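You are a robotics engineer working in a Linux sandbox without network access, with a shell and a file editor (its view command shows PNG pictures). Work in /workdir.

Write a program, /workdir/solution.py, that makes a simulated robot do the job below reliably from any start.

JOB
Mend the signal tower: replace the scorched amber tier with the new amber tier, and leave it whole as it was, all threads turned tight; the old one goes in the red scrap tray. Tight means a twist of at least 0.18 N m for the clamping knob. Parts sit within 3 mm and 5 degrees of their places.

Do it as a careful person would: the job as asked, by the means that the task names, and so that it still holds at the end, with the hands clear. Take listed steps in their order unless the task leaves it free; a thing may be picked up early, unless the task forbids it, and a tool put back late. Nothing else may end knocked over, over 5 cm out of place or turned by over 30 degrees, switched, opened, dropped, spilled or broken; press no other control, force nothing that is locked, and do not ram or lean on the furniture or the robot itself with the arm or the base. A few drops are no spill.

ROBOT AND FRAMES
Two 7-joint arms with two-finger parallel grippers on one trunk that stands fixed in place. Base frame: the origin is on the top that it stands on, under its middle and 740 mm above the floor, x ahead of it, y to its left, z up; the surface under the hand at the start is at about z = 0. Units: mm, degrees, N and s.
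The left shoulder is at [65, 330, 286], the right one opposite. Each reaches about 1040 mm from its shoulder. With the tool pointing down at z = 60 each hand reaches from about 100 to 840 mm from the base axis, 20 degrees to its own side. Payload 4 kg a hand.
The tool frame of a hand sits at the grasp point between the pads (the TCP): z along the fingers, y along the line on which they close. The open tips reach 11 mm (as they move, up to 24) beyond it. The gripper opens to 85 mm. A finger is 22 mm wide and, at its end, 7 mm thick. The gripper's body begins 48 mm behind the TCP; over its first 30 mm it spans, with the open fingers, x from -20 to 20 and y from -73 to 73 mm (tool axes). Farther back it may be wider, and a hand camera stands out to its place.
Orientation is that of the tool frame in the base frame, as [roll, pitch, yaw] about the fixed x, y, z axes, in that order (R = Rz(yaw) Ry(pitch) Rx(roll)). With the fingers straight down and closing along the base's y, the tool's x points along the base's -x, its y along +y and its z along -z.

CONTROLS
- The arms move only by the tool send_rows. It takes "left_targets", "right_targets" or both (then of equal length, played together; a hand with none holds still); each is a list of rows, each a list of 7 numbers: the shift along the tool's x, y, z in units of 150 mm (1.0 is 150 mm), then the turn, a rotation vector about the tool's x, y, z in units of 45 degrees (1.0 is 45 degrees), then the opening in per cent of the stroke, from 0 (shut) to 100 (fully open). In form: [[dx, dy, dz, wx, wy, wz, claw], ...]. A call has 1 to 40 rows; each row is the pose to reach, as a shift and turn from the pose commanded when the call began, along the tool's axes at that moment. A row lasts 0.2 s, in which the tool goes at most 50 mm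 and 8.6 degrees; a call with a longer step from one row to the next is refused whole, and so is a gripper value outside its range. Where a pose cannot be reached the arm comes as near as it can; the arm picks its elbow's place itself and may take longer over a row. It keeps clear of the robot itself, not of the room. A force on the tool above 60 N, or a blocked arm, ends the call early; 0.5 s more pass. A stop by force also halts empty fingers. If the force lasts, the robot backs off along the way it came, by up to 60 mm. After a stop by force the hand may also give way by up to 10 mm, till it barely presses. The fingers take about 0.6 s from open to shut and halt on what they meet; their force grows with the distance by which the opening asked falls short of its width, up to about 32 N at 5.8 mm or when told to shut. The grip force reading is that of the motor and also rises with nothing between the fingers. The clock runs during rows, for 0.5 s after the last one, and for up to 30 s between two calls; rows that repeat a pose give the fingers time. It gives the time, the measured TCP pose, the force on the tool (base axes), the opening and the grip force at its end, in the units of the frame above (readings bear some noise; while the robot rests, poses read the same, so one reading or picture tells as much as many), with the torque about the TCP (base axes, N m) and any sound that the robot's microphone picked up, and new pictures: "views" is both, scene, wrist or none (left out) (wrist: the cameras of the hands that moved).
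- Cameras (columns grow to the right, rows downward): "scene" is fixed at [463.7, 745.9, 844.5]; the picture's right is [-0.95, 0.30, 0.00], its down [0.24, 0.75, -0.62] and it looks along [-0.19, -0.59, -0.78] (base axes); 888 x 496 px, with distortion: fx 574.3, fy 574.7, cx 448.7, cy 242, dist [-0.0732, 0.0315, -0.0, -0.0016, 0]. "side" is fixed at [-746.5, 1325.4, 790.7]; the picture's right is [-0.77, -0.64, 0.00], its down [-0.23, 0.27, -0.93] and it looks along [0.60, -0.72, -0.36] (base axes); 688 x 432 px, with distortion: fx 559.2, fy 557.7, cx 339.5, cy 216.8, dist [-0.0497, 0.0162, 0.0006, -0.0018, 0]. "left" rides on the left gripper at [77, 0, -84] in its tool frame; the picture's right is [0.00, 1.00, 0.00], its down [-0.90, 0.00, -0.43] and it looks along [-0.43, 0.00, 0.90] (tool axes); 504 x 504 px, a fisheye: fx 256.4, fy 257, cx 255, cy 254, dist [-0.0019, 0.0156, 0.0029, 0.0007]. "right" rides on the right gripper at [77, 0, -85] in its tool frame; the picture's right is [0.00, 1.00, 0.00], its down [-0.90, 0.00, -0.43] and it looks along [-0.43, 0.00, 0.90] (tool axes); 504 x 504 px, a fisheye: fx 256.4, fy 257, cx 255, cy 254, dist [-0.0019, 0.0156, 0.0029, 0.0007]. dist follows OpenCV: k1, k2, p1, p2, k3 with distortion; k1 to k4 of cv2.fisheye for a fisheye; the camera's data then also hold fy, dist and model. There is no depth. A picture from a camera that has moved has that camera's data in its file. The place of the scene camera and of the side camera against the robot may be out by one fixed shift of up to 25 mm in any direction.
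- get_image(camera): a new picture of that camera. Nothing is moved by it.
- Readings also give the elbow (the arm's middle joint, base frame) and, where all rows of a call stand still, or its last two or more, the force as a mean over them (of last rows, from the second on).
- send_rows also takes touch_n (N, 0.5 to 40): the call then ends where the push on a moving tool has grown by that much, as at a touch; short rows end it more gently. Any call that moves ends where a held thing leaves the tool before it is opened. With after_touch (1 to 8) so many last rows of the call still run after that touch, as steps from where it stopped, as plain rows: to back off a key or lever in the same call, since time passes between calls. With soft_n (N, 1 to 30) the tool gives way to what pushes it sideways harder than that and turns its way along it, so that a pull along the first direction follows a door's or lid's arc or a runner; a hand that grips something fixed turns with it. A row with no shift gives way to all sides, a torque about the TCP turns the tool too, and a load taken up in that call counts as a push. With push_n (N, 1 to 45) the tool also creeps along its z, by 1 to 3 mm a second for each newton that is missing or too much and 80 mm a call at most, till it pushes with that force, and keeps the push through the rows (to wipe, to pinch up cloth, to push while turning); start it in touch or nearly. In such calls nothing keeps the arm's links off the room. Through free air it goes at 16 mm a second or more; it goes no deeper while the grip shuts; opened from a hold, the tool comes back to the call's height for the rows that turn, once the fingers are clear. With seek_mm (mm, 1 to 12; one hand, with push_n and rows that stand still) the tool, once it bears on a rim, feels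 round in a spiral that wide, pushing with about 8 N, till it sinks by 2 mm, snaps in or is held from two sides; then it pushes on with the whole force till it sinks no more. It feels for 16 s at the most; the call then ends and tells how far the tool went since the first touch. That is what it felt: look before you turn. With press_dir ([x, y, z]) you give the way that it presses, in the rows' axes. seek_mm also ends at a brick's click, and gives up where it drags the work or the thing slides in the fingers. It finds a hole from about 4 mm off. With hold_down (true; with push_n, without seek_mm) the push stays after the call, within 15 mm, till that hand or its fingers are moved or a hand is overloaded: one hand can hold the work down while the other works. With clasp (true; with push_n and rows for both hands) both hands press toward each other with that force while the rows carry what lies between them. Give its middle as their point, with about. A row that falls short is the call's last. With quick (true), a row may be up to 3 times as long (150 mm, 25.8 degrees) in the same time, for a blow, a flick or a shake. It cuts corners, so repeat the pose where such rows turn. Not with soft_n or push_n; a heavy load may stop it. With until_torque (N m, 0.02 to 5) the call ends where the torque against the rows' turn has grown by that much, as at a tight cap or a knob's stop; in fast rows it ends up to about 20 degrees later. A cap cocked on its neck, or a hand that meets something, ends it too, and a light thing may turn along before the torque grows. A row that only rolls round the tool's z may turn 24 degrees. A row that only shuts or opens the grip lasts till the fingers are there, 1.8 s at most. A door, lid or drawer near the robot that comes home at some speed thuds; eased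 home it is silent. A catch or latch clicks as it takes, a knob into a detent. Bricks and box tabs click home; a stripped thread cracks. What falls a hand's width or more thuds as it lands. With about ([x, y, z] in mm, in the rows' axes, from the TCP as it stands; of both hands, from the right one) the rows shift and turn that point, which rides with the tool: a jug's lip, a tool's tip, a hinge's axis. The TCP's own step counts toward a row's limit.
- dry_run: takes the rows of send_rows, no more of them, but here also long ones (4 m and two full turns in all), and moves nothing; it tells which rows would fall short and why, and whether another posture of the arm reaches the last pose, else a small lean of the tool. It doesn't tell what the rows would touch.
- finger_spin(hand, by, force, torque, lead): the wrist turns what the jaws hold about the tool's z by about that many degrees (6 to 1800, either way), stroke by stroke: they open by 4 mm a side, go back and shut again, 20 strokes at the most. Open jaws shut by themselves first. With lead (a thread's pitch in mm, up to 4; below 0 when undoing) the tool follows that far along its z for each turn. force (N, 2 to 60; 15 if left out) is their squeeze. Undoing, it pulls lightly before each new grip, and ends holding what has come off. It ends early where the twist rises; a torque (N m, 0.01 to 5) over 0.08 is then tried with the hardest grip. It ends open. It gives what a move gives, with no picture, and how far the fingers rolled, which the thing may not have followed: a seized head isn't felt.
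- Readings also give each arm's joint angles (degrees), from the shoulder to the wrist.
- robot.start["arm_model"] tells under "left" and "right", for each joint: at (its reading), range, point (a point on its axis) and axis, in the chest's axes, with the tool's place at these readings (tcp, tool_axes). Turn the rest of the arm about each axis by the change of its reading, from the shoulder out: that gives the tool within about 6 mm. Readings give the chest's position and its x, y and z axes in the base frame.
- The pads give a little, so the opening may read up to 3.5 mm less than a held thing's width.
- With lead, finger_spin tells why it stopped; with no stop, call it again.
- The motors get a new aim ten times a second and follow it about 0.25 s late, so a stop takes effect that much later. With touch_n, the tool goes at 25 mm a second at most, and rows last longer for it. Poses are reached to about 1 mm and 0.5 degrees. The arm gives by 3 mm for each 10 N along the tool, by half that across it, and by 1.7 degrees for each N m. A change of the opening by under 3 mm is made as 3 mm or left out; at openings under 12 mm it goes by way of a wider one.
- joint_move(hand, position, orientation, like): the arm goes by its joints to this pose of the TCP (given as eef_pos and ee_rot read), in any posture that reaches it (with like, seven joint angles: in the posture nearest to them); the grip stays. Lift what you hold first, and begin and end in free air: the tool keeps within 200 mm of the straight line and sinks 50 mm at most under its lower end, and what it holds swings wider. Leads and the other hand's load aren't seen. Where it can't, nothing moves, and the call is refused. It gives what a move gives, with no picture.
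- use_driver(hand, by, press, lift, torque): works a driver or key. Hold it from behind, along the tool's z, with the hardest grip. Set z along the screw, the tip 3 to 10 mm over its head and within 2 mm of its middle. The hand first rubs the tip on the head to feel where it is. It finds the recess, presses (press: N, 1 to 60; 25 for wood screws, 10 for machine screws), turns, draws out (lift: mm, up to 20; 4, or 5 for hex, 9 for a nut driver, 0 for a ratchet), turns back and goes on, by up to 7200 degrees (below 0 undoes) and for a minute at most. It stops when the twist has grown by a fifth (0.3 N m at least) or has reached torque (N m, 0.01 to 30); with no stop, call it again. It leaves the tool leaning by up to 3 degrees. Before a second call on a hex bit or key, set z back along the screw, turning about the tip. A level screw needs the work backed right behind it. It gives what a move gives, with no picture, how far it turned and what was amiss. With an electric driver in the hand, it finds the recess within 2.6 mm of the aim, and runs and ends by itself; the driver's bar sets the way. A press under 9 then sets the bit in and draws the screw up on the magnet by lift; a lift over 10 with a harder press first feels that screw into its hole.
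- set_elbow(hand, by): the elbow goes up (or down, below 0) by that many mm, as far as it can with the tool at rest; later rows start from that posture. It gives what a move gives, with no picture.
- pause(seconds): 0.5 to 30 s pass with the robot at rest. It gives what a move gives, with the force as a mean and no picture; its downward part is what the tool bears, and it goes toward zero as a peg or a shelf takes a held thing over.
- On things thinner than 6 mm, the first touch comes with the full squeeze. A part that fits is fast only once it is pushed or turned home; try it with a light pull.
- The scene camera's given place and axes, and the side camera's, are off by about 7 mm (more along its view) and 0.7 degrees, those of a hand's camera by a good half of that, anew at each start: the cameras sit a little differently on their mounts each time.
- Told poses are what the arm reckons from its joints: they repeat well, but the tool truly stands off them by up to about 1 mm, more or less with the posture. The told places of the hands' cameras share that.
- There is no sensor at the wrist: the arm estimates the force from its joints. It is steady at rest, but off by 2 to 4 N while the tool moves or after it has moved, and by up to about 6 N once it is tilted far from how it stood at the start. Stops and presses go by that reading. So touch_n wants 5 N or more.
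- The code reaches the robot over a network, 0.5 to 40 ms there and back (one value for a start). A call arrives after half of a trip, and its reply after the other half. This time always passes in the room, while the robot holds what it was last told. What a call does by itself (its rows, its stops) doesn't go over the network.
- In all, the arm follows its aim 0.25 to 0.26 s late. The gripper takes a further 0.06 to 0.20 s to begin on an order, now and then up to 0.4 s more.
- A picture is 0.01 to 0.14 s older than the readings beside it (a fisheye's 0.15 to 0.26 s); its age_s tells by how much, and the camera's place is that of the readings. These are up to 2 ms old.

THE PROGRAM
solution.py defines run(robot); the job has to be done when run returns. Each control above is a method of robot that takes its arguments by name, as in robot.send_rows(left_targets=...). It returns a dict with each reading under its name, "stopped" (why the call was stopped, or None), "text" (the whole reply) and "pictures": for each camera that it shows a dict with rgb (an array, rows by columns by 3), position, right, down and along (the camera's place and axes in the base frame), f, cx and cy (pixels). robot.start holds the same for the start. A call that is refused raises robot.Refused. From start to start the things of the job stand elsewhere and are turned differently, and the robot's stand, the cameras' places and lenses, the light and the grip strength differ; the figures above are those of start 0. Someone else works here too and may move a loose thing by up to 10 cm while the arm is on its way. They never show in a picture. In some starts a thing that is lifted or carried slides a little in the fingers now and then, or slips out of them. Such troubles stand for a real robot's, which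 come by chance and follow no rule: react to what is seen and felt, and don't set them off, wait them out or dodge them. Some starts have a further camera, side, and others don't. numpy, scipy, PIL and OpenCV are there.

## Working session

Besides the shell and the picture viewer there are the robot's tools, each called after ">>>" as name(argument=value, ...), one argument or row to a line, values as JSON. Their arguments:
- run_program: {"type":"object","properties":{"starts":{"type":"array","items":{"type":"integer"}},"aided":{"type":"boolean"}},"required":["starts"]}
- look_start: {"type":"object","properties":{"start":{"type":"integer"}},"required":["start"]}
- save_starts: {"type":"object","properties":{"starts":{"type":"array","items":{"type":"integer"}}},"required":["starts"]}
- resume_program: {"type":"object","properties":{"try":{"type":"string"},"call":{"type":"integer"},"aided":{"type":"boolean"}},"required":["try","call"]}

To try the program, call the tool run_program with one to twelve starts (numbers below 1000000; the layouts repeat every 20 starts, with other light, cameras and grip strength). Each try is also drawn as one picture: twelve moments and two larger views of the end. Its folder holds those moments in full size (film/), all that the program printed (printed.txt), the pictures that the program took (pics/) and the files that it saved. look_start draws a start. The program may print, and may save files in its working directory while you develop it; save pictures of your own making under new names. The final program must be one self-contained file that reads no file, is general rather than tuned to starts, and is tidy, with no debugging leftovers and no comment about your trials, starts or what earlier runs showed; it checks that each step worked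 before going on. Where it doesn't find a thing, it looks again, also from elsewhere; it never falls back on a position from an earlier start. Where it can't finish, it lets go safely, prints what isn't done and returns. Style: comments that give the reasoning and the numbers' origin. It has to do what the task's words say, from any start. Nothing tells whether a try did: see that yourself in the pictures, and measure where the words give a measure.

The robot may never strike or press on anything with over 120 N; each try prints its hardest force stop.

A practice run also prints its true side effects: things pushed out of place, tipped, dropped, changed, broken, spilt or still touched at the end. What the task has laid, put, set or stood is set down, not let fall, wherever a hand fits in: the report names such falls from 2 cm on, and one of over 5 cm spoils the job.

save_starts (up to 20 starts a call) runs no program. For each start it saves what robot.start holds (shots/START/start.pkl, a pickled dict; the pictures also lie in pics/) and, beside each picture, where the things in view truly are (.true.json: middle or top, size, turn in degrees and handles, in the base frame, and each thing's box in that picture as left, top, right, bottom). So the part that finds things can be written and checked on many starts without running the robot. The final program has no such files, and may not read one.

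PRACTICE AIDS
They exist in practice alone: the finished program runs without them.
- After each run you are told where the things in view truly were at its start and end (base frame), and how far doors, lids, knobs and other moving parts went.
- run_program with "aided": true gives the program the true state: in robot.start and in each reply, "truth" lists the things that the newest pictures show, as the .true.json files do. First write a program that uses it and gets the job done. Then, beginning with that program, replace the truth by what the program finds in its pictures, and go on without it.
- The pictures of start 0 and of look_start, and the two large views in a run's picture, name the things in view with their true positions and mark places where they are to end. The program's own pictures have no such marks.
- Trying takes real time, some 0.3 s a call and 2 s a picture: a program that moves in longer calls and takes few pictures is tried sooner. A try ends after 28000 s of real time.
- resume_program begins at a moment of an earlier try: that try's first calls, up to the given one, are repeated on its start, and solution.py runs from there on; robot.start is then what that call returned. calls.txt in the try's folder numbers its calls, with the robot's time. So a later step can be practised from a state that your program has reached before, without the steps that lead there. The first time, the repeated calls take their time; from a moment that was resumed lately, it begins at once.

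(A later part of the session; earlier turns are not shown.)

```bash
cd /workdir; wc -l sol4.py; sed -n 1,420p sol4.py
```

```text
1240 sol4.py
"""Mend the signal tower: swap the scorched amber tier for the new one.

The tower is a stack on a fixed threaded rod, clamped by a knob. The left hand
unscrews the knob, parks knob, buzzer and red tier on the table, sets the
scorched tier into the scrap tray, threads the new tier and the parked parts
back on and tightens the knob. It is guided by its own camera: every part is a
turned shape, so its edges are circles of known size that can be fitted to a
picture. Each part is looked for again after every move, and the move is
repeated until the part is seen where it belongs. One that slips out of the
fingers and topples is stood up again first.

Units are mm, degrees, N and N m; places are in the base frame. The "foot" of a
part is the middle of its underside.
"""
import contextlib
import copy

import cv2
import numpy as np
from scipy.optimize import least_squares
from scipy.spatial.transform import Rotation

UP = np.array([0.0, 0.0, 1.0])
SHOULDER = np.array([60.0, 330.0, 286.0])   # left shoulder, from the arm model
UPPER_ARM, FOREARM, WRIST = 421.0, 314.0, 309.5   # link lengths, the same source

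# Sizes of the work, measured in the hand camera's pictures.
ROD_TIP = 167.0
PLATE_RADIUS = 72.0                 # half the diagonal of the tower's square plate
TRAY_HALF = np.array([75.0, 65.0])  # half the tray's outer length and width
TRAY_WALL, TRAY_RIM, TRAY_FLOOR = 6.0, 30.0, 4.0

CARRY = 225.0       # TCP height at which a held part passes 30 mm over the rod
HIGH = 380.0        # TCP height from which the camera takes in the whole work area
NEAREST = 80.0      # the hand gets down to the table only this far ahead of the trunk's axis
HOME_YAW = -90.0    # leaves the last joint room to turn either way at the tower
YAWS = range(-450, 90, 10)
TIGHT = 0.18        # the least twist that the job asks for
TWIST_NOISE = 0.1   # scatter of the arm's estimate of a twist
TRIES = 10          # for each move of a part

# To stand a toppled part up, the hand swings from the one lean to the other.
# Beyond them the camera or the wrist would come within 30 mm of the table.
BACK_LEAN, FORWARD_LEAN = -35.0, 50.0

# Places that the hand looks from when it seeks something; between them they
# show all of the table that the left arm reaches.
LOOKOUTS = [(340, 170), (340, 300), (340, 20), (400, 440), (200, -80), (460, -100)]

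# The table as a grid of 5 mm cells.
CELL = 5.0
CELLS = np.stack(np.meshgrid(np.arange(-50, 751, CELL), np.arange(-350, 801, CELL), 0.0,
                             indexing='ij'), -1)[:, :, 0]


class Trouble(Exception):
    """A step went wrong in a way that another try may put right."""


class OutOfReach(Trouble):
    """The arm did not get to a pose, or would not."""


class Unfinished(Exception):
    """The job cannot go on."""


def unit(v):
    return v / (np.linalg.norm(v, axis=-1, keepdims=True) + 1e-9)


def turn(rotvec):
    return Rotation.from_rotvec(rotvec, degrees=True).as_matrix()


def at(place, z):
    return np.array([place[0], place[1], z], float)


def apart(a, b):
    """Distance between places as seen from above."""
    return np.linalg.norm(np.asarray(a)[..., :2] - np.asarray(b)[..., :2], axis=-1)


def attitude(yaw, lean):
    """Tool axes with the fingers down and the wrist leaning toward the direction yaw."""
    return Rotation.from_euler('ZY', [yaw, lean], degrees=True).as_matrix() * [-1, 1, -1]


def bearing(place):
    return np.degrees(np.arctan2(place[1] - SHOULDER[1], place[0] - SHOULDER[0]))


def ring(count):
    angles = np.arange(count) * 2 * np.pi / count
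    return np.c_[np.cos(angles), np.sin(angles), np.zeros(count)]


def peaks(scores, places, count, spacing):
    """The best few scores with their places, no two of which lie close together."""
    for _ in range(min(count, len(places))):
        best = scores.argmax()
        if scores[best] > -np.inf:
            yield scores[best], places[best]
        scores = np.where(apart(places, places[best]) < spacing, -np.inf, scores)


# ---------------------------------------------------------------- the parts

DARK, MID, BRIGHT = -1, 0, 1    # tone of a face, against the table's grey


class Shape:
    """A turned shape, as points along its circular edges.

    The profile runs from the middle of the underside round to the middle of
    the top, as (radius, height, tone of the face that follows).
    """

    def __init__(self, profile, least_likeness, least_support):
        corners = np.array(profile, float)
        self.radius, self.height = corners[:, :2].max(0)
        self.least_likeness, self.least_support = least_likeness, least_support
        self.middle = corners[corners[:, 0] > self.radius - 0.5, 1].mean() * UP     # of its widest band
        self.axes, self.tilt, self.heading = np.eye(3), 0, 0    # its own axes, as rows
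        slopes = unit(np.diff(corners[:, :2], axis=0))
        edges = []      # point, tangent, normals and tones of the two faces, number of the circle
        for i in range(1, len(corners) - 1):
            radius, height = corners[i, :2]
            for out in ring(max(12, int(48 * radius / self.radius))):
                normals = [out * rise - UP * run for run, rise in slopes[i - 1:i + 1]]
                edges.append((radius * out + height * UP, np.cross(UP, out), normals, corners[i - 1:i + 1, 2], i))
        self.points, self.tangents, self.normals, self.tones, self.circles = map(np.array, zip(*edges))

    def tipped(self, rotvec):
        """The same shape, turned about its foot."""
        shape, rotation = copy.copy(self), turn(rotvec)
        shape.points, shape.tangents, shape.normals, shape.middle, shape.axes = (
            vectors @ rotation.T for vectors in (self.points, self.tangents, self.normals, self.middle, self.axes))
        return shape

    def poses(self, tilts, least_likeness):
        """The shape as it may lie on the table, its top tilted by one of these
        angles toward any heading. Its foot is then the point under its middle."""
        for tilt in tilts:
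            # As many headings as keep the poses 15 degrees apart.
            for heading in np.linspace(0, 360, 1 + round(23 * np.sin(np.radians(tilt))), endpoint=False):
                shape = self.tipped(tilt * turn(heading * UP)[:, 1])
                foot = at(shape.middle, shape.points[:, 2].min())
                shape.points, shape.middle = shape.points - foot, shape.middle - foot
                shape.tilt, shape.heading, shape.least_likeness = tilt, heading, least_likeness
                yield shape


# A tier has a coloured wall between two black bands and a black top with two
# gold contact rings. The buzzer is grey, with a bevel and a dark bore. Of the
# black knob only the head shows from above. The two limits are what a match
# has to score; fewer edges show on the plain grey and the plain black part.
TIER = Shape([(0, 0, DARK), (27.8, 0.6, DARK), (27.8, 4, MID), (27.8, 31.6, DARK),
              (27.85, 35.7, DARK), (21.15, 35.7, BRIGHT), (19, 35.7, DARK),
              (14.1, 35.7, BRIGHT), (12, 35.7, DARK), (0, 35.7, DARK)], 0.6, 0.5)
BUZZER = Shape([(0, 4, DARK), (5.25, 0, MID), (28, 0, MID), (28, 13, MID),
                (26.2, 15.8, MID), (5.25, 15.8, DARK), (0, 12, DARK)], 0.4, 0.38)
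KNOB_HEAD = [(16, 11.3, DARK), (16, 22, DARK), (14.2, 25, DARK), (0, 25, DARK)]
KNOB_BOSS = [(0, 3, DARK), (3, 0, DARK), (8.7, 0, DARK), (8.7, 11.3, DARK)]
KNOB = Shape([(0, 11.3, DARK)] + KNOB_HEAD, 0.45, 0.3)

# How they may lie after a fall, flat or leaning on something. The knob can rest on the rims
# of its boss and its head, which tilts it by 57 degrees. Among so many poses one easily fits
# by chance, so those with few edges have to score higher.
POSES = {TIER: [*TIER.poses((0, 15, 30, 45, 60), 0.6), *TIER.poses((75, 90), 0.52)],
         BUZZER: [*BUZZER.poses((0, 180), 0.4), *BUZZER.poses((15, 30, 150, 165), 0.7)],
         KNOB: [*Shape(KNOB_BOSS + KNOB_HEAD, 0.45, 0.37).poses((0, 57, 90, 180), 0.65)]}


class Part:
    """A loose part of the tower.

    seat is the height of its foot on the tower, and hold the height of the TCP
    over its foot in the grip: as low as the fingertips, which reach 20 to 24 mm
    beyond the TCP, can go without meeting what it stands on. At the tower the
    hand has to lean by lean, give or take leeway.
    """

    def __init__(self, name, shape, colour, seat, hold, lean=0.0, leeway=45.0):
        self.name, self.shape, self.colour = name, shape, colour
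        self.seat, self.hold, self.lean, self.leeway = seat, hold, lean, leeway
        self.foot = None        # where it was last seen or put
        self.dropped = False    # whether it may have toppled since it was last gripped
        self.pose = shape       # how it was last seen to lie

    def tilt_against(self, directions):
        """The angle between its axis, as it lies, and each direction. A tier is the same either way up."""
        cosines = directions @ self.pose.axes[2]
        return np.degrees(np.arccos(np.clip(np.abs(cosines) if self.shape is TIER else cosines, -1, 1)))

    def best_swing(self, axes):
        """Gripped as it lies by a hand with these axes: the lean that sets it
        most nearly upright, and the tilt that is then left."""
        # The buzzer holds the hand high enough to swing further, and needs that to get over its rim.
        leans = np.arange(BACK_LEAN, FORWARD_LEAN + 25 * (self.shape is BUZZER) + 1, 5)
        tilts = self.tilt_against(np.array([axes @ attitude(0, lean)[2] for lean in leans]))
        if self.shape is BUZZER:    # from 74 degrees on it would stay there, and roll; better no swing at all
            tilts = np.where(tilts < 74, tilts, 360 - tilts)
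        return leans[tilts.argmin()], tilts.min()


# ---------------------------------------------------------------- seeing

def is_amber(colour):
    """Amber's green lies about halfway between its blue and its red; red's is level with its blue."""
    red, green, blue = np.moveaxis(colour, -1, 0)
    return green - blue > 0.2 * (red - blue)


class View:
    """One picture of the hand camera, and what can be measured in it."""

    def __init__(self, picture, hand, mount):
        self.told_eye = np.array(picture['position'])
        self.told_axes = np.c_[picture['right'], picture['down'], picture['along']]
        self.focal = np.array([picture['f'], picture['fy']])
        self.centre = np.array([picture['cx'], picture['cy']])
        self.bend = [*picture['dist'][::-1], 1]
        self.tool, self.tool_axes, self.gap = hand.place, hand.axes, hand.width
        self.set_mount(mount)

        rgb = picture['rgb'].astype(np.float32)
        self.size = np.array(rgb.shape[1::-1])
        self.rgb = cv2.GaussianBlur(rgb, (0, 0), 0.7)
        # The red tray apart, most of the picture above the fingers is table, which serves as grey.
        above = rgb[40:280, 90:-90]
        self.grey = np.median(above[above[..., 0] <= 1.5 * above[..., 1]], 0)
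        # Gradients of the logarithm are the same in light and in shade.
        soft = cv2.GaussianBlur(np.log(rgb + 20), (0, 0), 1.0)
        gx, gy = (cv2.Sobel(soft, -1, dx, 1 - dx, scale=1 / 8) for dx in (1, 0))
        xx, yy, xy = (cv2.GaussianBlur(a.mean(2), (0, 0), 0.8) for a in (gx * gx, gy * gy, gx * gy))
        self.rough = cv2.dilate(np.sqrt(xx + yy), np.ones((3, 3)))
        # The direction of each edge as a doubled angle; it fades to nothing
        # under 2 % a pixel, which is the level of grain and soft shadows.
        self.grain = np.dstack([xx - yy, 2 * xy]) / (xx + yy + 0.02 ** 2)[..., None]
        # The way in which it gets brighter, at full length only on edges as strong
        # as a black part's. It is taken in red, in which the tray is bright too.
        rise = np.dstack([gx[..., 0], gy[..., 0]])
        self.brighter = rise / np.sqrt(cv2.GaussianBlur((rise ** 2).sum(2), (0, 0), 0.8) + 0.12 ** 2)[..., None]

    def set_mount(self, mount):
        """Correct the told camera pose by a shift and a turn in its own axes."""
        self.eye = self.told_eye + self.told_axes @ mount[:3]
        self.axes = self.told_axes @ turn(mount[3:])

    def pixels(self, points):
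        """Project through the fisheye lens."""
        local = (points - self.eye) @ self.axes
        off_axis = np.hypot(local[..., 0], local[..., 1]) + 1e-9
        angle = np.arctan2(off_axis, local[..., 2])
        scale = angle * np.polyval(self.bend, angle ** 2) / off_axis
        return local[..., :2] * scale[..., None] * self.focal + self.centre

    def shows(self, points, pixels):
        """Which points lie in the lens's circle and off the gripper's image."""
        seen = (np.all((pixels > 5) & (pixels < self.size - 6), -1)
                & (np.linalg.norm(pixels - self.centre, axis=-1) < 0.52 * self.size[0]))
        eye = (self.eye - self.tool) @ self.tool_axes
        ray = (points - self.eye) @ self.tool_axes
        tip = np.interp(self.gap, [32, 56, 85], [24, 20, 11])
        for face in (12, -12):      # the two flat faces of the 22 mm wide fingers
            share = (face - eye[0]) / np.minimum(ray[..., 0], -1e-6)
            y, z = eye[1] + share * ray[..., 1], eye[2] + share * ray[..., 2]
            seen &= (z > tip + 2) | ((np.abs(y) < self.gap / 2 - 2) & (z > -42))
        return seen

    def lookup(self, image, pixels):
        index = np.clip(np.rint(pixels), 0, self.size - 1).astype(int)
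        return image[index[..., 1], index[..., 0]]

    def sample(self, image, points):
        """An image's values at these points, and which of them are in view."""
        pixels = self.pixels(points)
        return self.lookup(image, pixels), self.shows(points, pixels)

    def outline(self, shape, foot, stride=1):
        """The edge points of an upright shape in the picture: pixel, direction
        across the edge, sign of the change of tone that way, and visibility."""
        points = foot[..., None, :] + shape.points[::stride]
        facing = np.einsum('...ik,ijk->...ij', unit(self.eye - points), shape.normals[::stride]) > 0.08
        pixels = self.pixels(points)
        along = unit(self.pixels(points + 0.5 * shape.tangents[::stride]) - pixels)
        tones = facing * shape.tones[::stride]      # past a hidden face lies the table
        return (pixels, along[..., ::-1] * [1, -1], np.sign(tones[..., 1] - tones[..., 0]),
                facing.any(-1) & self.shows(points, pixels))

    def likeness(self, shape, feet):
        """For each foot, how well the picture's edges run along the shape's (-1 to 1)."""
        scores = []
        for batch in np.array_split(feet, len(feet) // 2000 + 1):
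            pixels, across, _, seen = self.outline(shape, batch, stride=2)
            nx, ny = across[..., 0], across[..., 1]
            grain = self.lookup(self.grain, pixels)
            agree = grain[..., 0] * (nx * nx - ny * ny) + grain[..., 1] * 2 * nx * ny
            scores.append((agree * seen).sum(-1) / np.maximum(seen.sum(-1), 0.3 * seen.shape[-1]))
        return np.concatenate(scores)

    def silhouette(self, shape, feet):
        """For feet that lie close together, how well a black shape's silhouette fits (0 to 1)."""
        middles, foot = feet + shape.middle, feet.mean(0)
        pixels = self.pixels(foot + shape.points) - self.pixels(foot + shape.middle)
        drawing = np.zeros((400, 400), np.uint8)
        for circle in range(1, shape.circles.max()):
            band = pixels[np.isin(shape.circles, (circle, circle + 1))]
            cv2.fillConvexPoly(drawing, cv2.convexHull(np.rint(band + 200).astype(np.int32)), 1)
        contour = cv2.findContours(drawing, cv2.RETR_EXTERNAL, cv2.CHAIN_APPROX_NONE)[0][0][:, 0] - 200
        outward = unit(np.roll(contour, 2, 0) - np.roll(contour, -2, 0))[:, ::-1] * [1, -1]
        nearness = 1 / np.linalg.norm(middles - self.eye, axis=1)
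        contours = self.pixels(middles)[:, None] + contour * (nearness / nearness.mean())[:, None, None]
        return (self.lookup(self.brighter, contours) * outward).sum(-1).mean(-1)

    def edges(self, shape, foot, reach):
        """Seek each visible edge point within so many pixels across its edge."""
        pixels, across, rise, seen = self.outline(shape, foot)
        steps = np.arange(-reach - 1, reach + 1.01, 0.5)
        lines = (pixels[:, None] + steps[:, None] * across[:, None]).astype(np.float32)
        colour = cv2.remap(self.rgb, lines, None, cv2.INTER_CUBIC)
        change = colour[:, 2:] - colour[:, :-2]
        # Where the tones tell which side is brighter, only that sign counts;
        # red and green carry the contrast of gold, amber and red against black.
        strength = np.where(rise[:, None] == 0, np.sqrt((change ** 2).mean(-1)),
                            rise[:, None] * (change @ [0.6, 0.4, 0]))
        before, here, after = strength[:, :-2], strength[:, 1:-1], strength[:, 2:]
        steps = steps[2:-2]
        merit = (((here >= before) & (here > after)) * np.sqrt(np.maximum(here, 0))
                 * np.exp(-0.5 * (steps / reach) ** 2))
        best = np.arange(len(merit)), merit.argmax(1)
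        a, b, c = before[best], here[best], after[best]
        weight = np.clip((b - 1.5) / 4, 0, 1) * (merit[best] > 0)   # grain makes about 1.5 levels
        shift = (weight > 0) * (steps[best[1]] + 0.25 * (a - c) / np.minimum(a - 2 * b + c, -1e-6))
        return seen, (pixels + shift[:, None] * across)[seen], across[seen], weight[seen]

    def fit(self, shape, foot, free, hinge=np.zeros(3)):
        """Pull the shape onto the picture's edges, by shifts along the free
        axes and by tipping it about the hinge.

        Gives the foot, the tilt and the support: the share of edge points that are met.
        """
        steps = np.eye(len(free) + 1)
        x = np.zeros(len(steps))

        def posed(x):
            return shape.tipped(x[-1] * hinge), foot + x[:-1] @ free

        def misfit(x):
            tipped, place = posed(x)
            return ((self.pixels(place + tipped.points[seen]) - found) * across).sum(-1)

        for reach in (4, 3, 2, 2):
            seen, found, across, weight = self.edges(*posed(x), reach)
            for _ in range(3):
                error = misfit(x)
                slope = np.stack([(misfit(x + 0.01 * step) - error) / 0.01 for step in steps], 1)
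                trusted = slope.T * weight / (1 + (4 * error / reach) ** 2)
                # A weak spring to the start steadies what the edges leave open.
                x = x - np.linalg.solve(trusted @ slope + 0.1 * steps, trusted @ error + 0.1 * x)
        return posed(x)[1], x[-1], (weight * (np.abs(misfit(x)) < 0.8)).sum() / max(len(weight), 20)

    def has_colour(self, part, shape, foot):
        """Whether nothing in the picture speaks against this part's colours."""
        out = ring(36) @ shape.axes
        core, seen = self.sample(self.rgb, foot + shape.middle + 0.6 * shape.radius * out)
        if seen.sum() < 8:
            return False
        tone = np.median(core[seen, 2]) / self.grey[2]    # in blue, where gold is dark too
        if part.colour == 'grey':
            return tone > 0.55      # the hand's shadow takes it down to 0.7
        if part.colour == 'black':
            return tone < 0.8       # glare takes it up to 0.65
        points = foot + shape.middle + shape.radius * out
        wall, seen = self.sample(self.rgb, points)
        seen &= (unit(self.eye - points) * out).sum(1) > 0.15
        if seen.sum() < 4:      # seen from straight above
            return True
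        colour = wall[seen].mean(0) / self.grey     # scorch marks and glare dull it, but keep the hue
        return colour[0] > 1.1 * colour[2] and is_amber(colour) == (part.colour == 'amber')

    def match(self, part, feet, free):
        """The best of these feet that passes as the part once it is fitted, or None."""
        shape, passed = part.shape, []
        # With its range left open a fit may lock onto the wrong circles, so it then starts from close rivals.
        for score, start in peaks(self.likeness(shape, feet), feet, 6, 15 if free is LEVEL else 2.5):
            if score > shape.least_likeness:
                foot, _, support = self.fit(shape, start, free)
                # A fit that slides far has found the next tier down.
                if support > shape.least_support and abs(foot[2] - start[2]) < 12 and self.has_colour(part, shape, foot):
                    passed.append((score + support, tuple(foot)))
        return np.array(max(passed)[1]) if passed else None

    def match_dropped(self, part, feet):
        """The same for a part that may lie any way up; its pose is noted too."""
        poses, passed = POSES[part.shape], []
        # With so many poses it pays to leave out the places where the picture is blank.
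        busy = cv2.blur((self.rough > 0.04).astype(np.float32), (41, 41))
        feet = feet[self.sample(busy, feet + part.shape.middle)[0] > 0.02]
        # The knob's circles hardly show when it lies, and its flutes run across them.
        judge = self.silhouette if part.colour == 'black' else self.likeness
        rough = np.max([self.likeness(pose, feet) for pose in poses if pose.tilt % 90 == 0], 0)
        for _, place in peaks(rough, feet, 6, 25):
            near = around(place, 15, 15, 0, 1.5)
            scores = np.array([judge(pose, near) for pose in poses])
            for i in np.argsort(scores.max(1))[-6:]:
                foot, veer, support = self.fit(poses[i], near[scores[i].argmax()], LEVEL, UP)
                pose = poses[i].tipped(veer * UP)
                pose.heading += veer
                score = max(scores[i].max(), judge(pose, foot[None])[0])
                # The tilt is not fitted, so fewer edge points are met than on an upright part.
                if (score > pose.least_likeness and support > 0.8 * pose.least_support
                        and self.has_colour(part, pose, foot)):
                    # A near tie goes to lying flat.
                    passed.append((score + 0.4 * support + 0.03 * (pose.tilt % 180 == 0), foot, pose))
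        _, foot, part.pose = max(passed, key=lambda match: match[0], default=(0, None, part.pose))
        return foot
```

```bash
cd /workdir; sed -n 420,830p sol4.py
```

```text
# The axes along which a fit may shift. On the table it gives a little in height
# too, as the camera's own height may be 2 mm off, which shows from close by.
ANY_WAY, LEVEL = np.eye(3), np.diag([1, 1, 0.2])


def around(place, x, y, z, step):
    """A grid of places within these distances of a place."""
    spans = [np.arange(-(span // step), span // step + 1) * step for span in (x, y, z)]
    return place + np.stack(np.meshgrid(*spans), -1).reshape(-1, 3)


class Tray:
    """The scrap tray: a red rectangle on the table."""

    def __init__(self, middle, angle):
        self.middle, self.angle = middle, angle

    def outside(self, places):
        """How far places lie outside its outline (below 0: inside)."""
        local = ((places - self.middle) @ turn(self.angle * UP))[..., :2]
        return (np.abs(local) - TRAY_HALF).max(-1)

    @staticmethod
    def seen_in(view):
        # Only cells of its footprint look red both at table and at rim height.
        red, seen = True, True
        for z in (0, TRAY_RIM):
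            colour, shown = view.sample(view.rgb, CELLS + z * UP)
            colour = colour / view.grey
            red &= (colour[..., 0] > 1.5 * colour[..., 1:].max(-1)) & ~is_amber(colour)
            seen &= shown
        votes = np.where(seen, np.where(red, 1, -0.5), 0).astype(np.float32)
        patch = CELLS[:49, :49]
        best = (0.4, None)      # about half of it has to show; a tier in it hides a sixth
        for angle in range(0, 180, 6):
            distance = Tray(patch[24, 24], angle).outside(patch)
            inside, border = distance < 0, (distance > 5) & (distance < 20)
            score = cv2.filter2D(votes, -1, (inside / inside.sum()).astype(np.float32),
                                 borderType=cv2.BORDER_CONSTANT)
            score -= cv2.filter2D(np.maximum(votes, 0), -1, (border / border.sum()).astype(np.float32),
                                  borderType=cv2.BORDER_CONSTANT)
            if score.max() > best[0]:
                best = score.max(), Tray(CELLS.reshape(-1, 3)[score.argmax()], angle)
        return best[1]


# ---------------------------------------------------------------- moving

class Hand:
    """One hand, moved by place, yaw and lean.

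    Rows are reckoned from the measured pose, so that a short last move takes
    out the millimetre by which a long one may miss.
    """

    def __init__(self, robot, side):
        self.robot, self.side, self.reply = robot, side, robot.start
        self.yaw, self.lean, self.opening = 0.0, 0.0, 85.0
        self.load = None    # the part that it holds

    @property
    def place(self):
        return np.array(self.reply[self.side + '_eef_pos'])

    @property
    def axes(self):
        return Rotation.from_euler('xyz', self.reply[self.side + '_ee_rot'], degrees=True).as_matrix()

    @property
    def width(self):
        return self.reply[self.side + '_gripper_width']

    @property
    def twist(self):
        """Torque against a clockwise turn, as seen from above."""
        return self.reply[self.side + '_torque'][2]

    def pose(self):
        """Measured place, yaw and lean; the yaw counts on past half turns."""
        axes = self.axes
        yaw = np.degrees(np.arctan2(-axes[0, 1], axes[1, 1]))
        yaw += 360 * np.round((self.yaw - yaw) / 360)
        return np.r_[self.place, yaw, np.degrees(np.arctan2(axes[2, 0], -axes[2, 2]))]

    def note(self, reply):
        """Take in a reply's readings and check that the load is still there."""
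        self.reply = reply
        part = self.load
        # A toppled part may be held by its faces.
        if part and self.width < (part.shape.height - 4 if part.pose.tilt else 2 * part.shape.radius - 10):
            self.load, part.dropped = None, True
            raise Trouble('it is not between the fingers')
        return reply['stopped']

    def path(self, goals, step):
        """Poses through these goals, step mm apart. Turns are spaced like a full
        row's 8.6 degrees in 50 mm, but never slower than 7.5 degrees a row."""
        poses = [self.pose()]
        for goal in goals:
            change = goal - poses[-1]
            count = max(np.linalg.norm(change[:3]) / step, np.linalg.norm(change[3:]) / max(7.5, step / 5.8))
            poses.extend(np.linspace(poses[-1], goal, int(count) + 2)[1:])
        return poses[1:]

    def rows(self, poses):
        place, axes = self.place, self.axes
        rows = [[*(pose[:3] - place) @ axes / 150,
                 *Rotation.from_matrix(axes.T @ attitude(*pose[3:])).as_rotvec(degrees=True) / 45,
                 100 * self.opening / 85] for pose in poses]
        return {self.side + '_targets': np.array(rows).tolist()}

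    def go(self, place, yaw=None, lean=None, step=40, **options):
        """Move in a straight line. Tells whether a touch_n ended the move."""
        goal = np.r_[place, self.yaw if yaw is None else yaw, self.lean if lean is None else lean]
        while True:
            poses = self.path([goal], step)
            stretch = poses[:22]    # less than half a turn
            self.yaw, self.lean = stretch[-1][3:]
            stopped = self.note(self.robot.send_rows(**self.rows(stretch), **options))
            if stopped and 'touch_n' in options:
                return True
            miss = self.pose() - stretch[-1]
            if stopped or np.linalg.norm(miss[:3]) > 6 or np.linalg.norm(miss[3:]) > 3:
                self.yaw, self.lean = self.pose()[3:]
                raise Trouble(stopped) if stopped else OutOfReach('the arm fell short')
            if len(stretch) == len(poses):
                return False

    def rise(self, z=CARRY):
        """Go straight up, and lift the elbow, which each roll of the hand swings aside."""
        if self.place[2] < z - 3:
            self.go(at(self.place, z), step=25)
            self.note(self.robot.set_elbow(hand=self.side, by=300))

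    def route(self, place, yaw, lean):
        """Goals that lead up, and across to over a place. Wide turns are made upright,
        as the elbow cannot fold enough for a hand that leans toward the shoulder."""
        start = np.r_[at(self.place, max(CARRY, self.place[2])), self.yaw, self.lean]
        end = np.r_[at(place, max(CARRY, place[2])), yaw, lean]
        if abs(yaw - self.yaw) > 60 and (lean or self.lean):
            return [start, np.r_[start[:4], 0], np.r_[end[:4], 0], end]
        return [start, end]

    def travel(self, place, yaw, lean):
        """Go over everything on the table to a place at carrying height or above."""
        self.rise()
        for goal in self.route(place, yaw, lean)[1:]:
            self.go(goal[:3], *goal[3:])

    def reaches(self, place, yaw, lean):
        """Whether the arm can travel to over this pose and go down to it."""
        poses = self.path(self.route(place, yaw, lean) + [np.r_[place, yaw, lean]], 90)
        return 'every row is in reach' in self.robot.dry_run(**self.rows(poses))['text']

    def grip(self, opening):
        self.opening = opening
        self.note(self.robot.send_rows(**{self.side + '_targets': [[0] * 6 + [100 * opening / 85]]}))

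    def release(self):
        self.load = None
        self.grip(min(self.width + 20, 85))

    def is_held_fast(self):
        """Pull gently upward. The arm's own give takes up 5 mm, and the stop comes late."""
        return self.go(self.place + 14 * UP, step=2.5, touch_n=14)

    def spin(self, **options):
        """finger_spin, after which the last joint tells how the wrist is wound."""
        stopped = self.note(self.robot.finger_spin(hand=self.side, **options))
        self.yaw = bearing(self.place) - 180 - self.reply[self.side + '_joint angles'][6]
        self.yaw, self.opening = self.pose()[3], self.width
        return stopped

    def straighten(self, place):
        """Go high over a place by the joints, into the posture with the hand
        upright, the elbow straight up and the wrist wound for HOME_YAW."""
        # A move by the joints may sink on its way, so it starts as high as the arm gets.
        with contextlib.suppress(OutOfReach):
            self.go(at(self.place, max(self.place[2], HIGH)), lean=0.0, step=25)
        place = at(place, HIGH)
        wrist = place + WRIST * UP - SHOULDER
        span = np.linalg.norm(wrist)
        elbow = np.degrees(np.arccos((span ** 2 - UPPER_ARM ** 2 - FOREARM ** 2) / (2 * UPPER_ARM * FOREARM)))
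        shoulder = np.degrees(np.arccos(wrist[2] / span) - np.arccos(
            (span ** 2 + UPPER_ARM ** 2 - FOREARM ** 2) / (2 * UPPER_ARM * span)))
        like = [-bearing(place), shoulder, 0, elbow, 0, 180 - shoulder - elbow, bearing(place) - 180 - HOME_YAW]
        reply = self.robot.joint_move(hand=self.side, position=place.tolist(),
                                      orientation=[180, 0, HOME_YAW + 180], like=np.array(like).tolist())
        self.yaw, self.lean = HOME_YAW, 0.0
        self.note(reply)


def hand_spheres(opening):
    """Balls (x, y, z, radius in the tool frame) that cover the hand: the fingertips and their
    way as they shut, finger links, gripper body, wrist with its joint, and the camera with its bracket."""
    balls = [(0, side * (opening / 2 + out), z, radius) for side in (-1, 1)
             for out, z, radius in ((-15, 8, 12), (5, 8, 12), (5, -8, 12), (12, -28, 15))]
    balls += [(0, y, -65, 21) for y in (-53, -26, 0, 26, 53)]
    balls += [(0, 0, z, 46) for z in range(-115, -280, -40)] + [(0, 0, -WRIST, 75)]
    return np.array(balls + [(85, 0, -100, 28), (65, 25, -165, 28), (65, -25, -165, 28)])


# ---------------------------------------------------------------- the job

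class Job:
    def __init__(self, robot):
        self.robot = robot
        self.hand = Hand(robot, 'left')
        # The knob is spun about the tool's own axis, so the hand has to be upright.
        self.knob = Part('clamping knob', KNOB, 'black', seat=160, hold=27, leeway=2)
        self.buzzer = Part('buzzer', BUZZER, 'grey', seat=144, hold=22.5)
        self.red = Part('red tier', TIER, 'red', seat=108, hold=27)
        # Over the amber tier's seat the rod stands too high for the gripper's
        # body, so those tiers are gripped with the hand leaning out of its way.
        # At 42 degrees the camera then looks straight down on them.
        self.old = Part('scorched amber tier', TIER, 'amber', seat=72, hold=25, lean=42, leeway=15)
        self.new = Part('new amber tier', TIER, 'amber', seat=72, hold=25, lean=42, leeway=15)
        self.parts = [self.knob, self.buzzer, self.red, self.old, self.new]
        self.mount = np.zeros(6)    # how the hand camera truly sits against its told pose
        self.sightings = []         # of the tower's top, to work out the mount and the rod's place
        self.rod = None
        self.tray = None
        self.bare = np.zeros(CELLS.shape[:2], bool)
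        self.blocked = []           # place, yaw and lean of the grips that failed since the last good one
        self.held_at = None         # the held part's foot, in the tool's frame
        self.held_lean = 0.0        # the lean at which the held part is upright, or nearest to it
        self.tight = False

    # ------------------------------------------------------------ looking

    def look(self):
        # Pictures are up to 0.26 s old, so the arm has to have settled.
        self.hand.note(self.robot.pause(seconds=0.5))
        return View(self.robot.get_image(camera='left')['pictures']['left'], self.hand, self.mount)

    def look_from(self, place, yaw=HOME_YAW, lean=0.0):
        self.hand.travel(place, yaw, lean)
        return self.look()

    def lookouts(self):
        for place in LOOKOUTS:
            if self.hand.reaches(at(place, HIGH), HOME_YAW, 0):
                yield self.look_from(at(place, HIGH))

    def find_tower(self):
        """Find the knob on the buzzer at the same place in two views. The
        leaflet's drawings of them lie at other heights, so they part between views."""
        views, found = [], []
        feet = around(at((350, 250), self.knob.seat), 250, 350, 0, 3)
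        for view in self.lookouts():
            views.append(view)
            scores = (view.likeness(KNOB, feet)
                      + view.likeness(BUZZER, feet + (self.buzzer.seat - self.knob.seat) * UP))
            fresh = [(score, foot) for score, foot in peaks(scores, feet, 6, 20)
                     if view.has_colour(self.knob, KNOB, foot)]
            pairs = [(a + b, *(p + q) / 2) for a, p in found for b, q in fresh if apart(p, q) < 12]
            if pairs and max(pairs)[0] > 2 * (KNOB.least_likeness + BUZZER.least_likeness):
                self.rod = at(max(pairs)[1:], 0)
                return views
            found += fresh
        raise Unfinished('the tower was not found')

    def calibrate(self, view, part, foot):
        """Add a sighting of a seated part, and solve for the camera's mount and
        the rod's place so that all sightings meet at the parts' known heights."""
        top = foot + part.shape.height * UP
        self.sightings.append((view.told_eye, view.told_axes, (top - view.eye) @ view.axes,
                               part.seat + part.shape.height))

        def misfits(x):
            errors = [x[:3] / 5, x[3:6] / 0.6]      # how far such a camera's mount tends to be off
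            for eye, axes, local, height in self.sightings:
                error = x[:3] + turn(x[3:6]) @ local - (at(x[6:], height) - eye) @ axes
                distance, ray = np.linalg.norm(local), unit(local)
                along = error @ ray
                # Bearings are as good as the arm's readings; range comes from size and is worse.
                errors += [(error - along * ray) / (0.3 + 0.002 * distance), [along / (distance / 110) ** 2]]
            return np.concatenate(errors)

        x = least_squares(misfits, np.r_[self.mount, self.rod[:2]], loss='soft_l1', f_scale=2).x
        self.mount, self.rod = x[:6], at(x[6:], 0)
        view.set_mount(self.mount)

    def survey(self):
        """Find tower, tray and new tier, calibrate the camera and map the bare table."""
        views = self.find_tower()
        # Views from three sides fix the camera's offset across the tool, and
        # the two shifted ones give the parallax for its offset along the view.
        for shift, yaw in ((0, -90), (80, -180), (-80, -180), (0, -270), (0, -200)):
            view = self.look_from(at(self.rod + [0, shift, 0], CARRY), yaw)
            foot = view.match(self.knob, around(at(self.rod, self.knob.seat), 16, 16, 16, 2), ANY_WAY)
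            if foot is not None:
                self.calibrate(view, self.knob, foot)
            views.append(view)
        if len(self.sightings) < 3:
            raise Unfinished('the knob was not seen well enough to grip it')
        for part in (self.knob, self.buzzer, self.red, self.old):
            part.foot = at(self.rod, part.seat)

        for view in views:
            view.set_mount(self.mount)
            self.map_table(view)
        more = self.lookouts()
        while self.tray is None or self.new.foot is None:
            view = views.pop() if views else next(more, None)
            if view is None:
                raise Unfinished('the new tier was not found' if self.tray else 'the scrap tray was not found')
            self.map_table(view)
            self.tray = self.tray or Tray.seen_in(view)
            if self.new.foot is None:
                self.new.foot = self.on_table(view, self.new, self.rod, 450)
        # They stand on bare table; heights() puts them in wherever they are.
        self.bare |= (apart(CELLS, self.new.foot) < 65) | (self.tray.outside(CELLS) < 35)

    def map_table(self, view):
        """The largest stretch without edges in a view is bare table."""
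        rough, seen = view.sample(view.rough, CELLS)
        smooth = (seen & (rough < 0.02)).astype(np.uint8)
        labels = cv2.connectedComponents(smooth, connectivity=4)[1]
        near = labels[(labels > 0) & (apart(CELLS, self.rod) < 250)]
        if len(near):
            self.bare |= labels == np.bincount(near).argmax()
        self.bare |= apart(CELLS, self.rod) < PLATE_RADIUS + 15

    def clutter(self):
        """For each cell, how deep it lies in what is not known to be bare table."""
        return CELL * cv2.distanceTransform((~self.bare).astype(np.uint8), cv2.DIST_L2, 3)

    def loose(self, besides=None):
        """The parts that are known to stand off the tower."""
        return [part for part in self.parts if part is not besides and part is not self.hand.load
                and part.foot is not None and not self.is_on_rod(part)]

    def is_on_rod(self, part):
        return apart(part.foot, self.rod) < 10

    def on_rod(self, view, part):
        """The part's foot if it is the top of the tower; a knob may stand 6 mm up its thread."""
        play = 3 * (part is self.knob)
        return view.match(part, around(at(self.rod, part.seat + play), 3, 3, play, 1), ANY_WAY)

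    def stack_top(self):
        """Height of what stands round the rod; the tiers under the amber one stay on."""
        return max([self.old.seat] + [part.seat + part.shape.height for part in self.parts
                                      if part.foot is not None and self.is_on_rod(part)])

    def in_view(self, view, part, feet):
        """At which of these feet the part would show, from not too far aside. The
        tower, the load and the other parts hide the table, and their bores look like a knob."""
        screens = [(at(self.rod, z), 32) for z in np.arange(18, self.stack_top(), 18)]
        screens += [(other.foot + other.shape.height / 2 * UP, other.shape.radius + 4)
                    for other in self.loose(besides=part)]
        if self.hand.load:
            screens.append((view.tool - 10 * UP, self.hand.load.shape.radius + 10))
        middles = feet + part.shape.height / 2 * UP
        rays = unit(middles - view.eye)
        clear = view.shows(middles, view.pixels(middles)) & ((rays[..., 2] < -0.6) | (apart(feet, view.eye) < 150))
        for middle, radius in screens:
            clear &= np.linalg.norm(np.cross(rays, middle - view.eye), axis=-1) > radius
        return clear

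    def grounded(self, places):
        """The points of the table, or of the tray's floor, under these places."""
        places = places * [1, 1, 0]
        if self.tray:
            places[..., 2] = TRAY_FLOOR * (self.tray.outside(places) < 0)
        return places

    def on_table(self, view, part, middle, reach, depth=40):
        """The part's foot if it lies within reach of that place, and less deep than this in the clutter."""
        feet = self.grounded(around(middle, reach, reach, 0, 3 if reach > 20 else 1.5))
        cell = np.rint((feet - CELLS[0, 0])[:, :2] / CELL).astype(int)
        cell = np.clip(cell, 0, np.array(self.bare.shape) - 1)
        # Where grips have failed, something else may look like the part; that counts as clutter too.
        doubt = self.clutter()[cell[:, 0], cell[:, 1]] + sum(5 * (apart(feet, place) < 20) for place, _ in self.blocked)
        feet = feet[(doubt < depth) & (apart(feet, middle) <= reach) & (feet[:, 0] > NEAREST)
                    & (apart(feet, self.rod) > 45) & self.in_view(view, part, feet)]
        foot = view.match_dropped(part, feet) if part.dropped else view.match(part, feet, LEVEL)
        return None if foot is None else self.grounded(foot)

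    def take_stock(self, view):
        """Follow whatever has been moved; what this view hides is taken to be where it was."""
        self.tray = Tray.seen_in(view) or self.tray
        for part in self.loose():
            if self.in_view(view, part, part.foot):
                foot = self.on_table(view, part, part.foot, 120, depth=10)
                part.foot = part.foot if foot is None else foot

    def find(self, part):
        """See where the part is now: first where it should be, then from elsewhere."""
        def views():
            if self.is_on_rod(part):
                yield self.look_from(at(self.rod, CARRY), HOME_YAW, part.lean), 450
            else:
                with contextlib.suppress(OutOfReach):
                    yield self.look_from(at(part.foot, CARRY), *self.plan_grip(part, part.foot)[1:]), 130
            for yaw in (HOME_YAW, HOME_YAW - 150):
                yield self.look_from(at(self.rod, CARRY + 40), yaw), 450
            for view in self.lookouts():
                yield view, 450

        self.hand.rise()
        self.hand.opening = 85
        # The leaflet, with its drawings of the parts, is clutter; so the bare table comes first.
        for depth in (10, 40):
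            for view, reach in views():
                self.tray = Tray.seen_in(view) or self.tray
                foot = self.on_rod(view, part) if apart(view.tool, self.rod) < 20 else None
                if foot is None:
```

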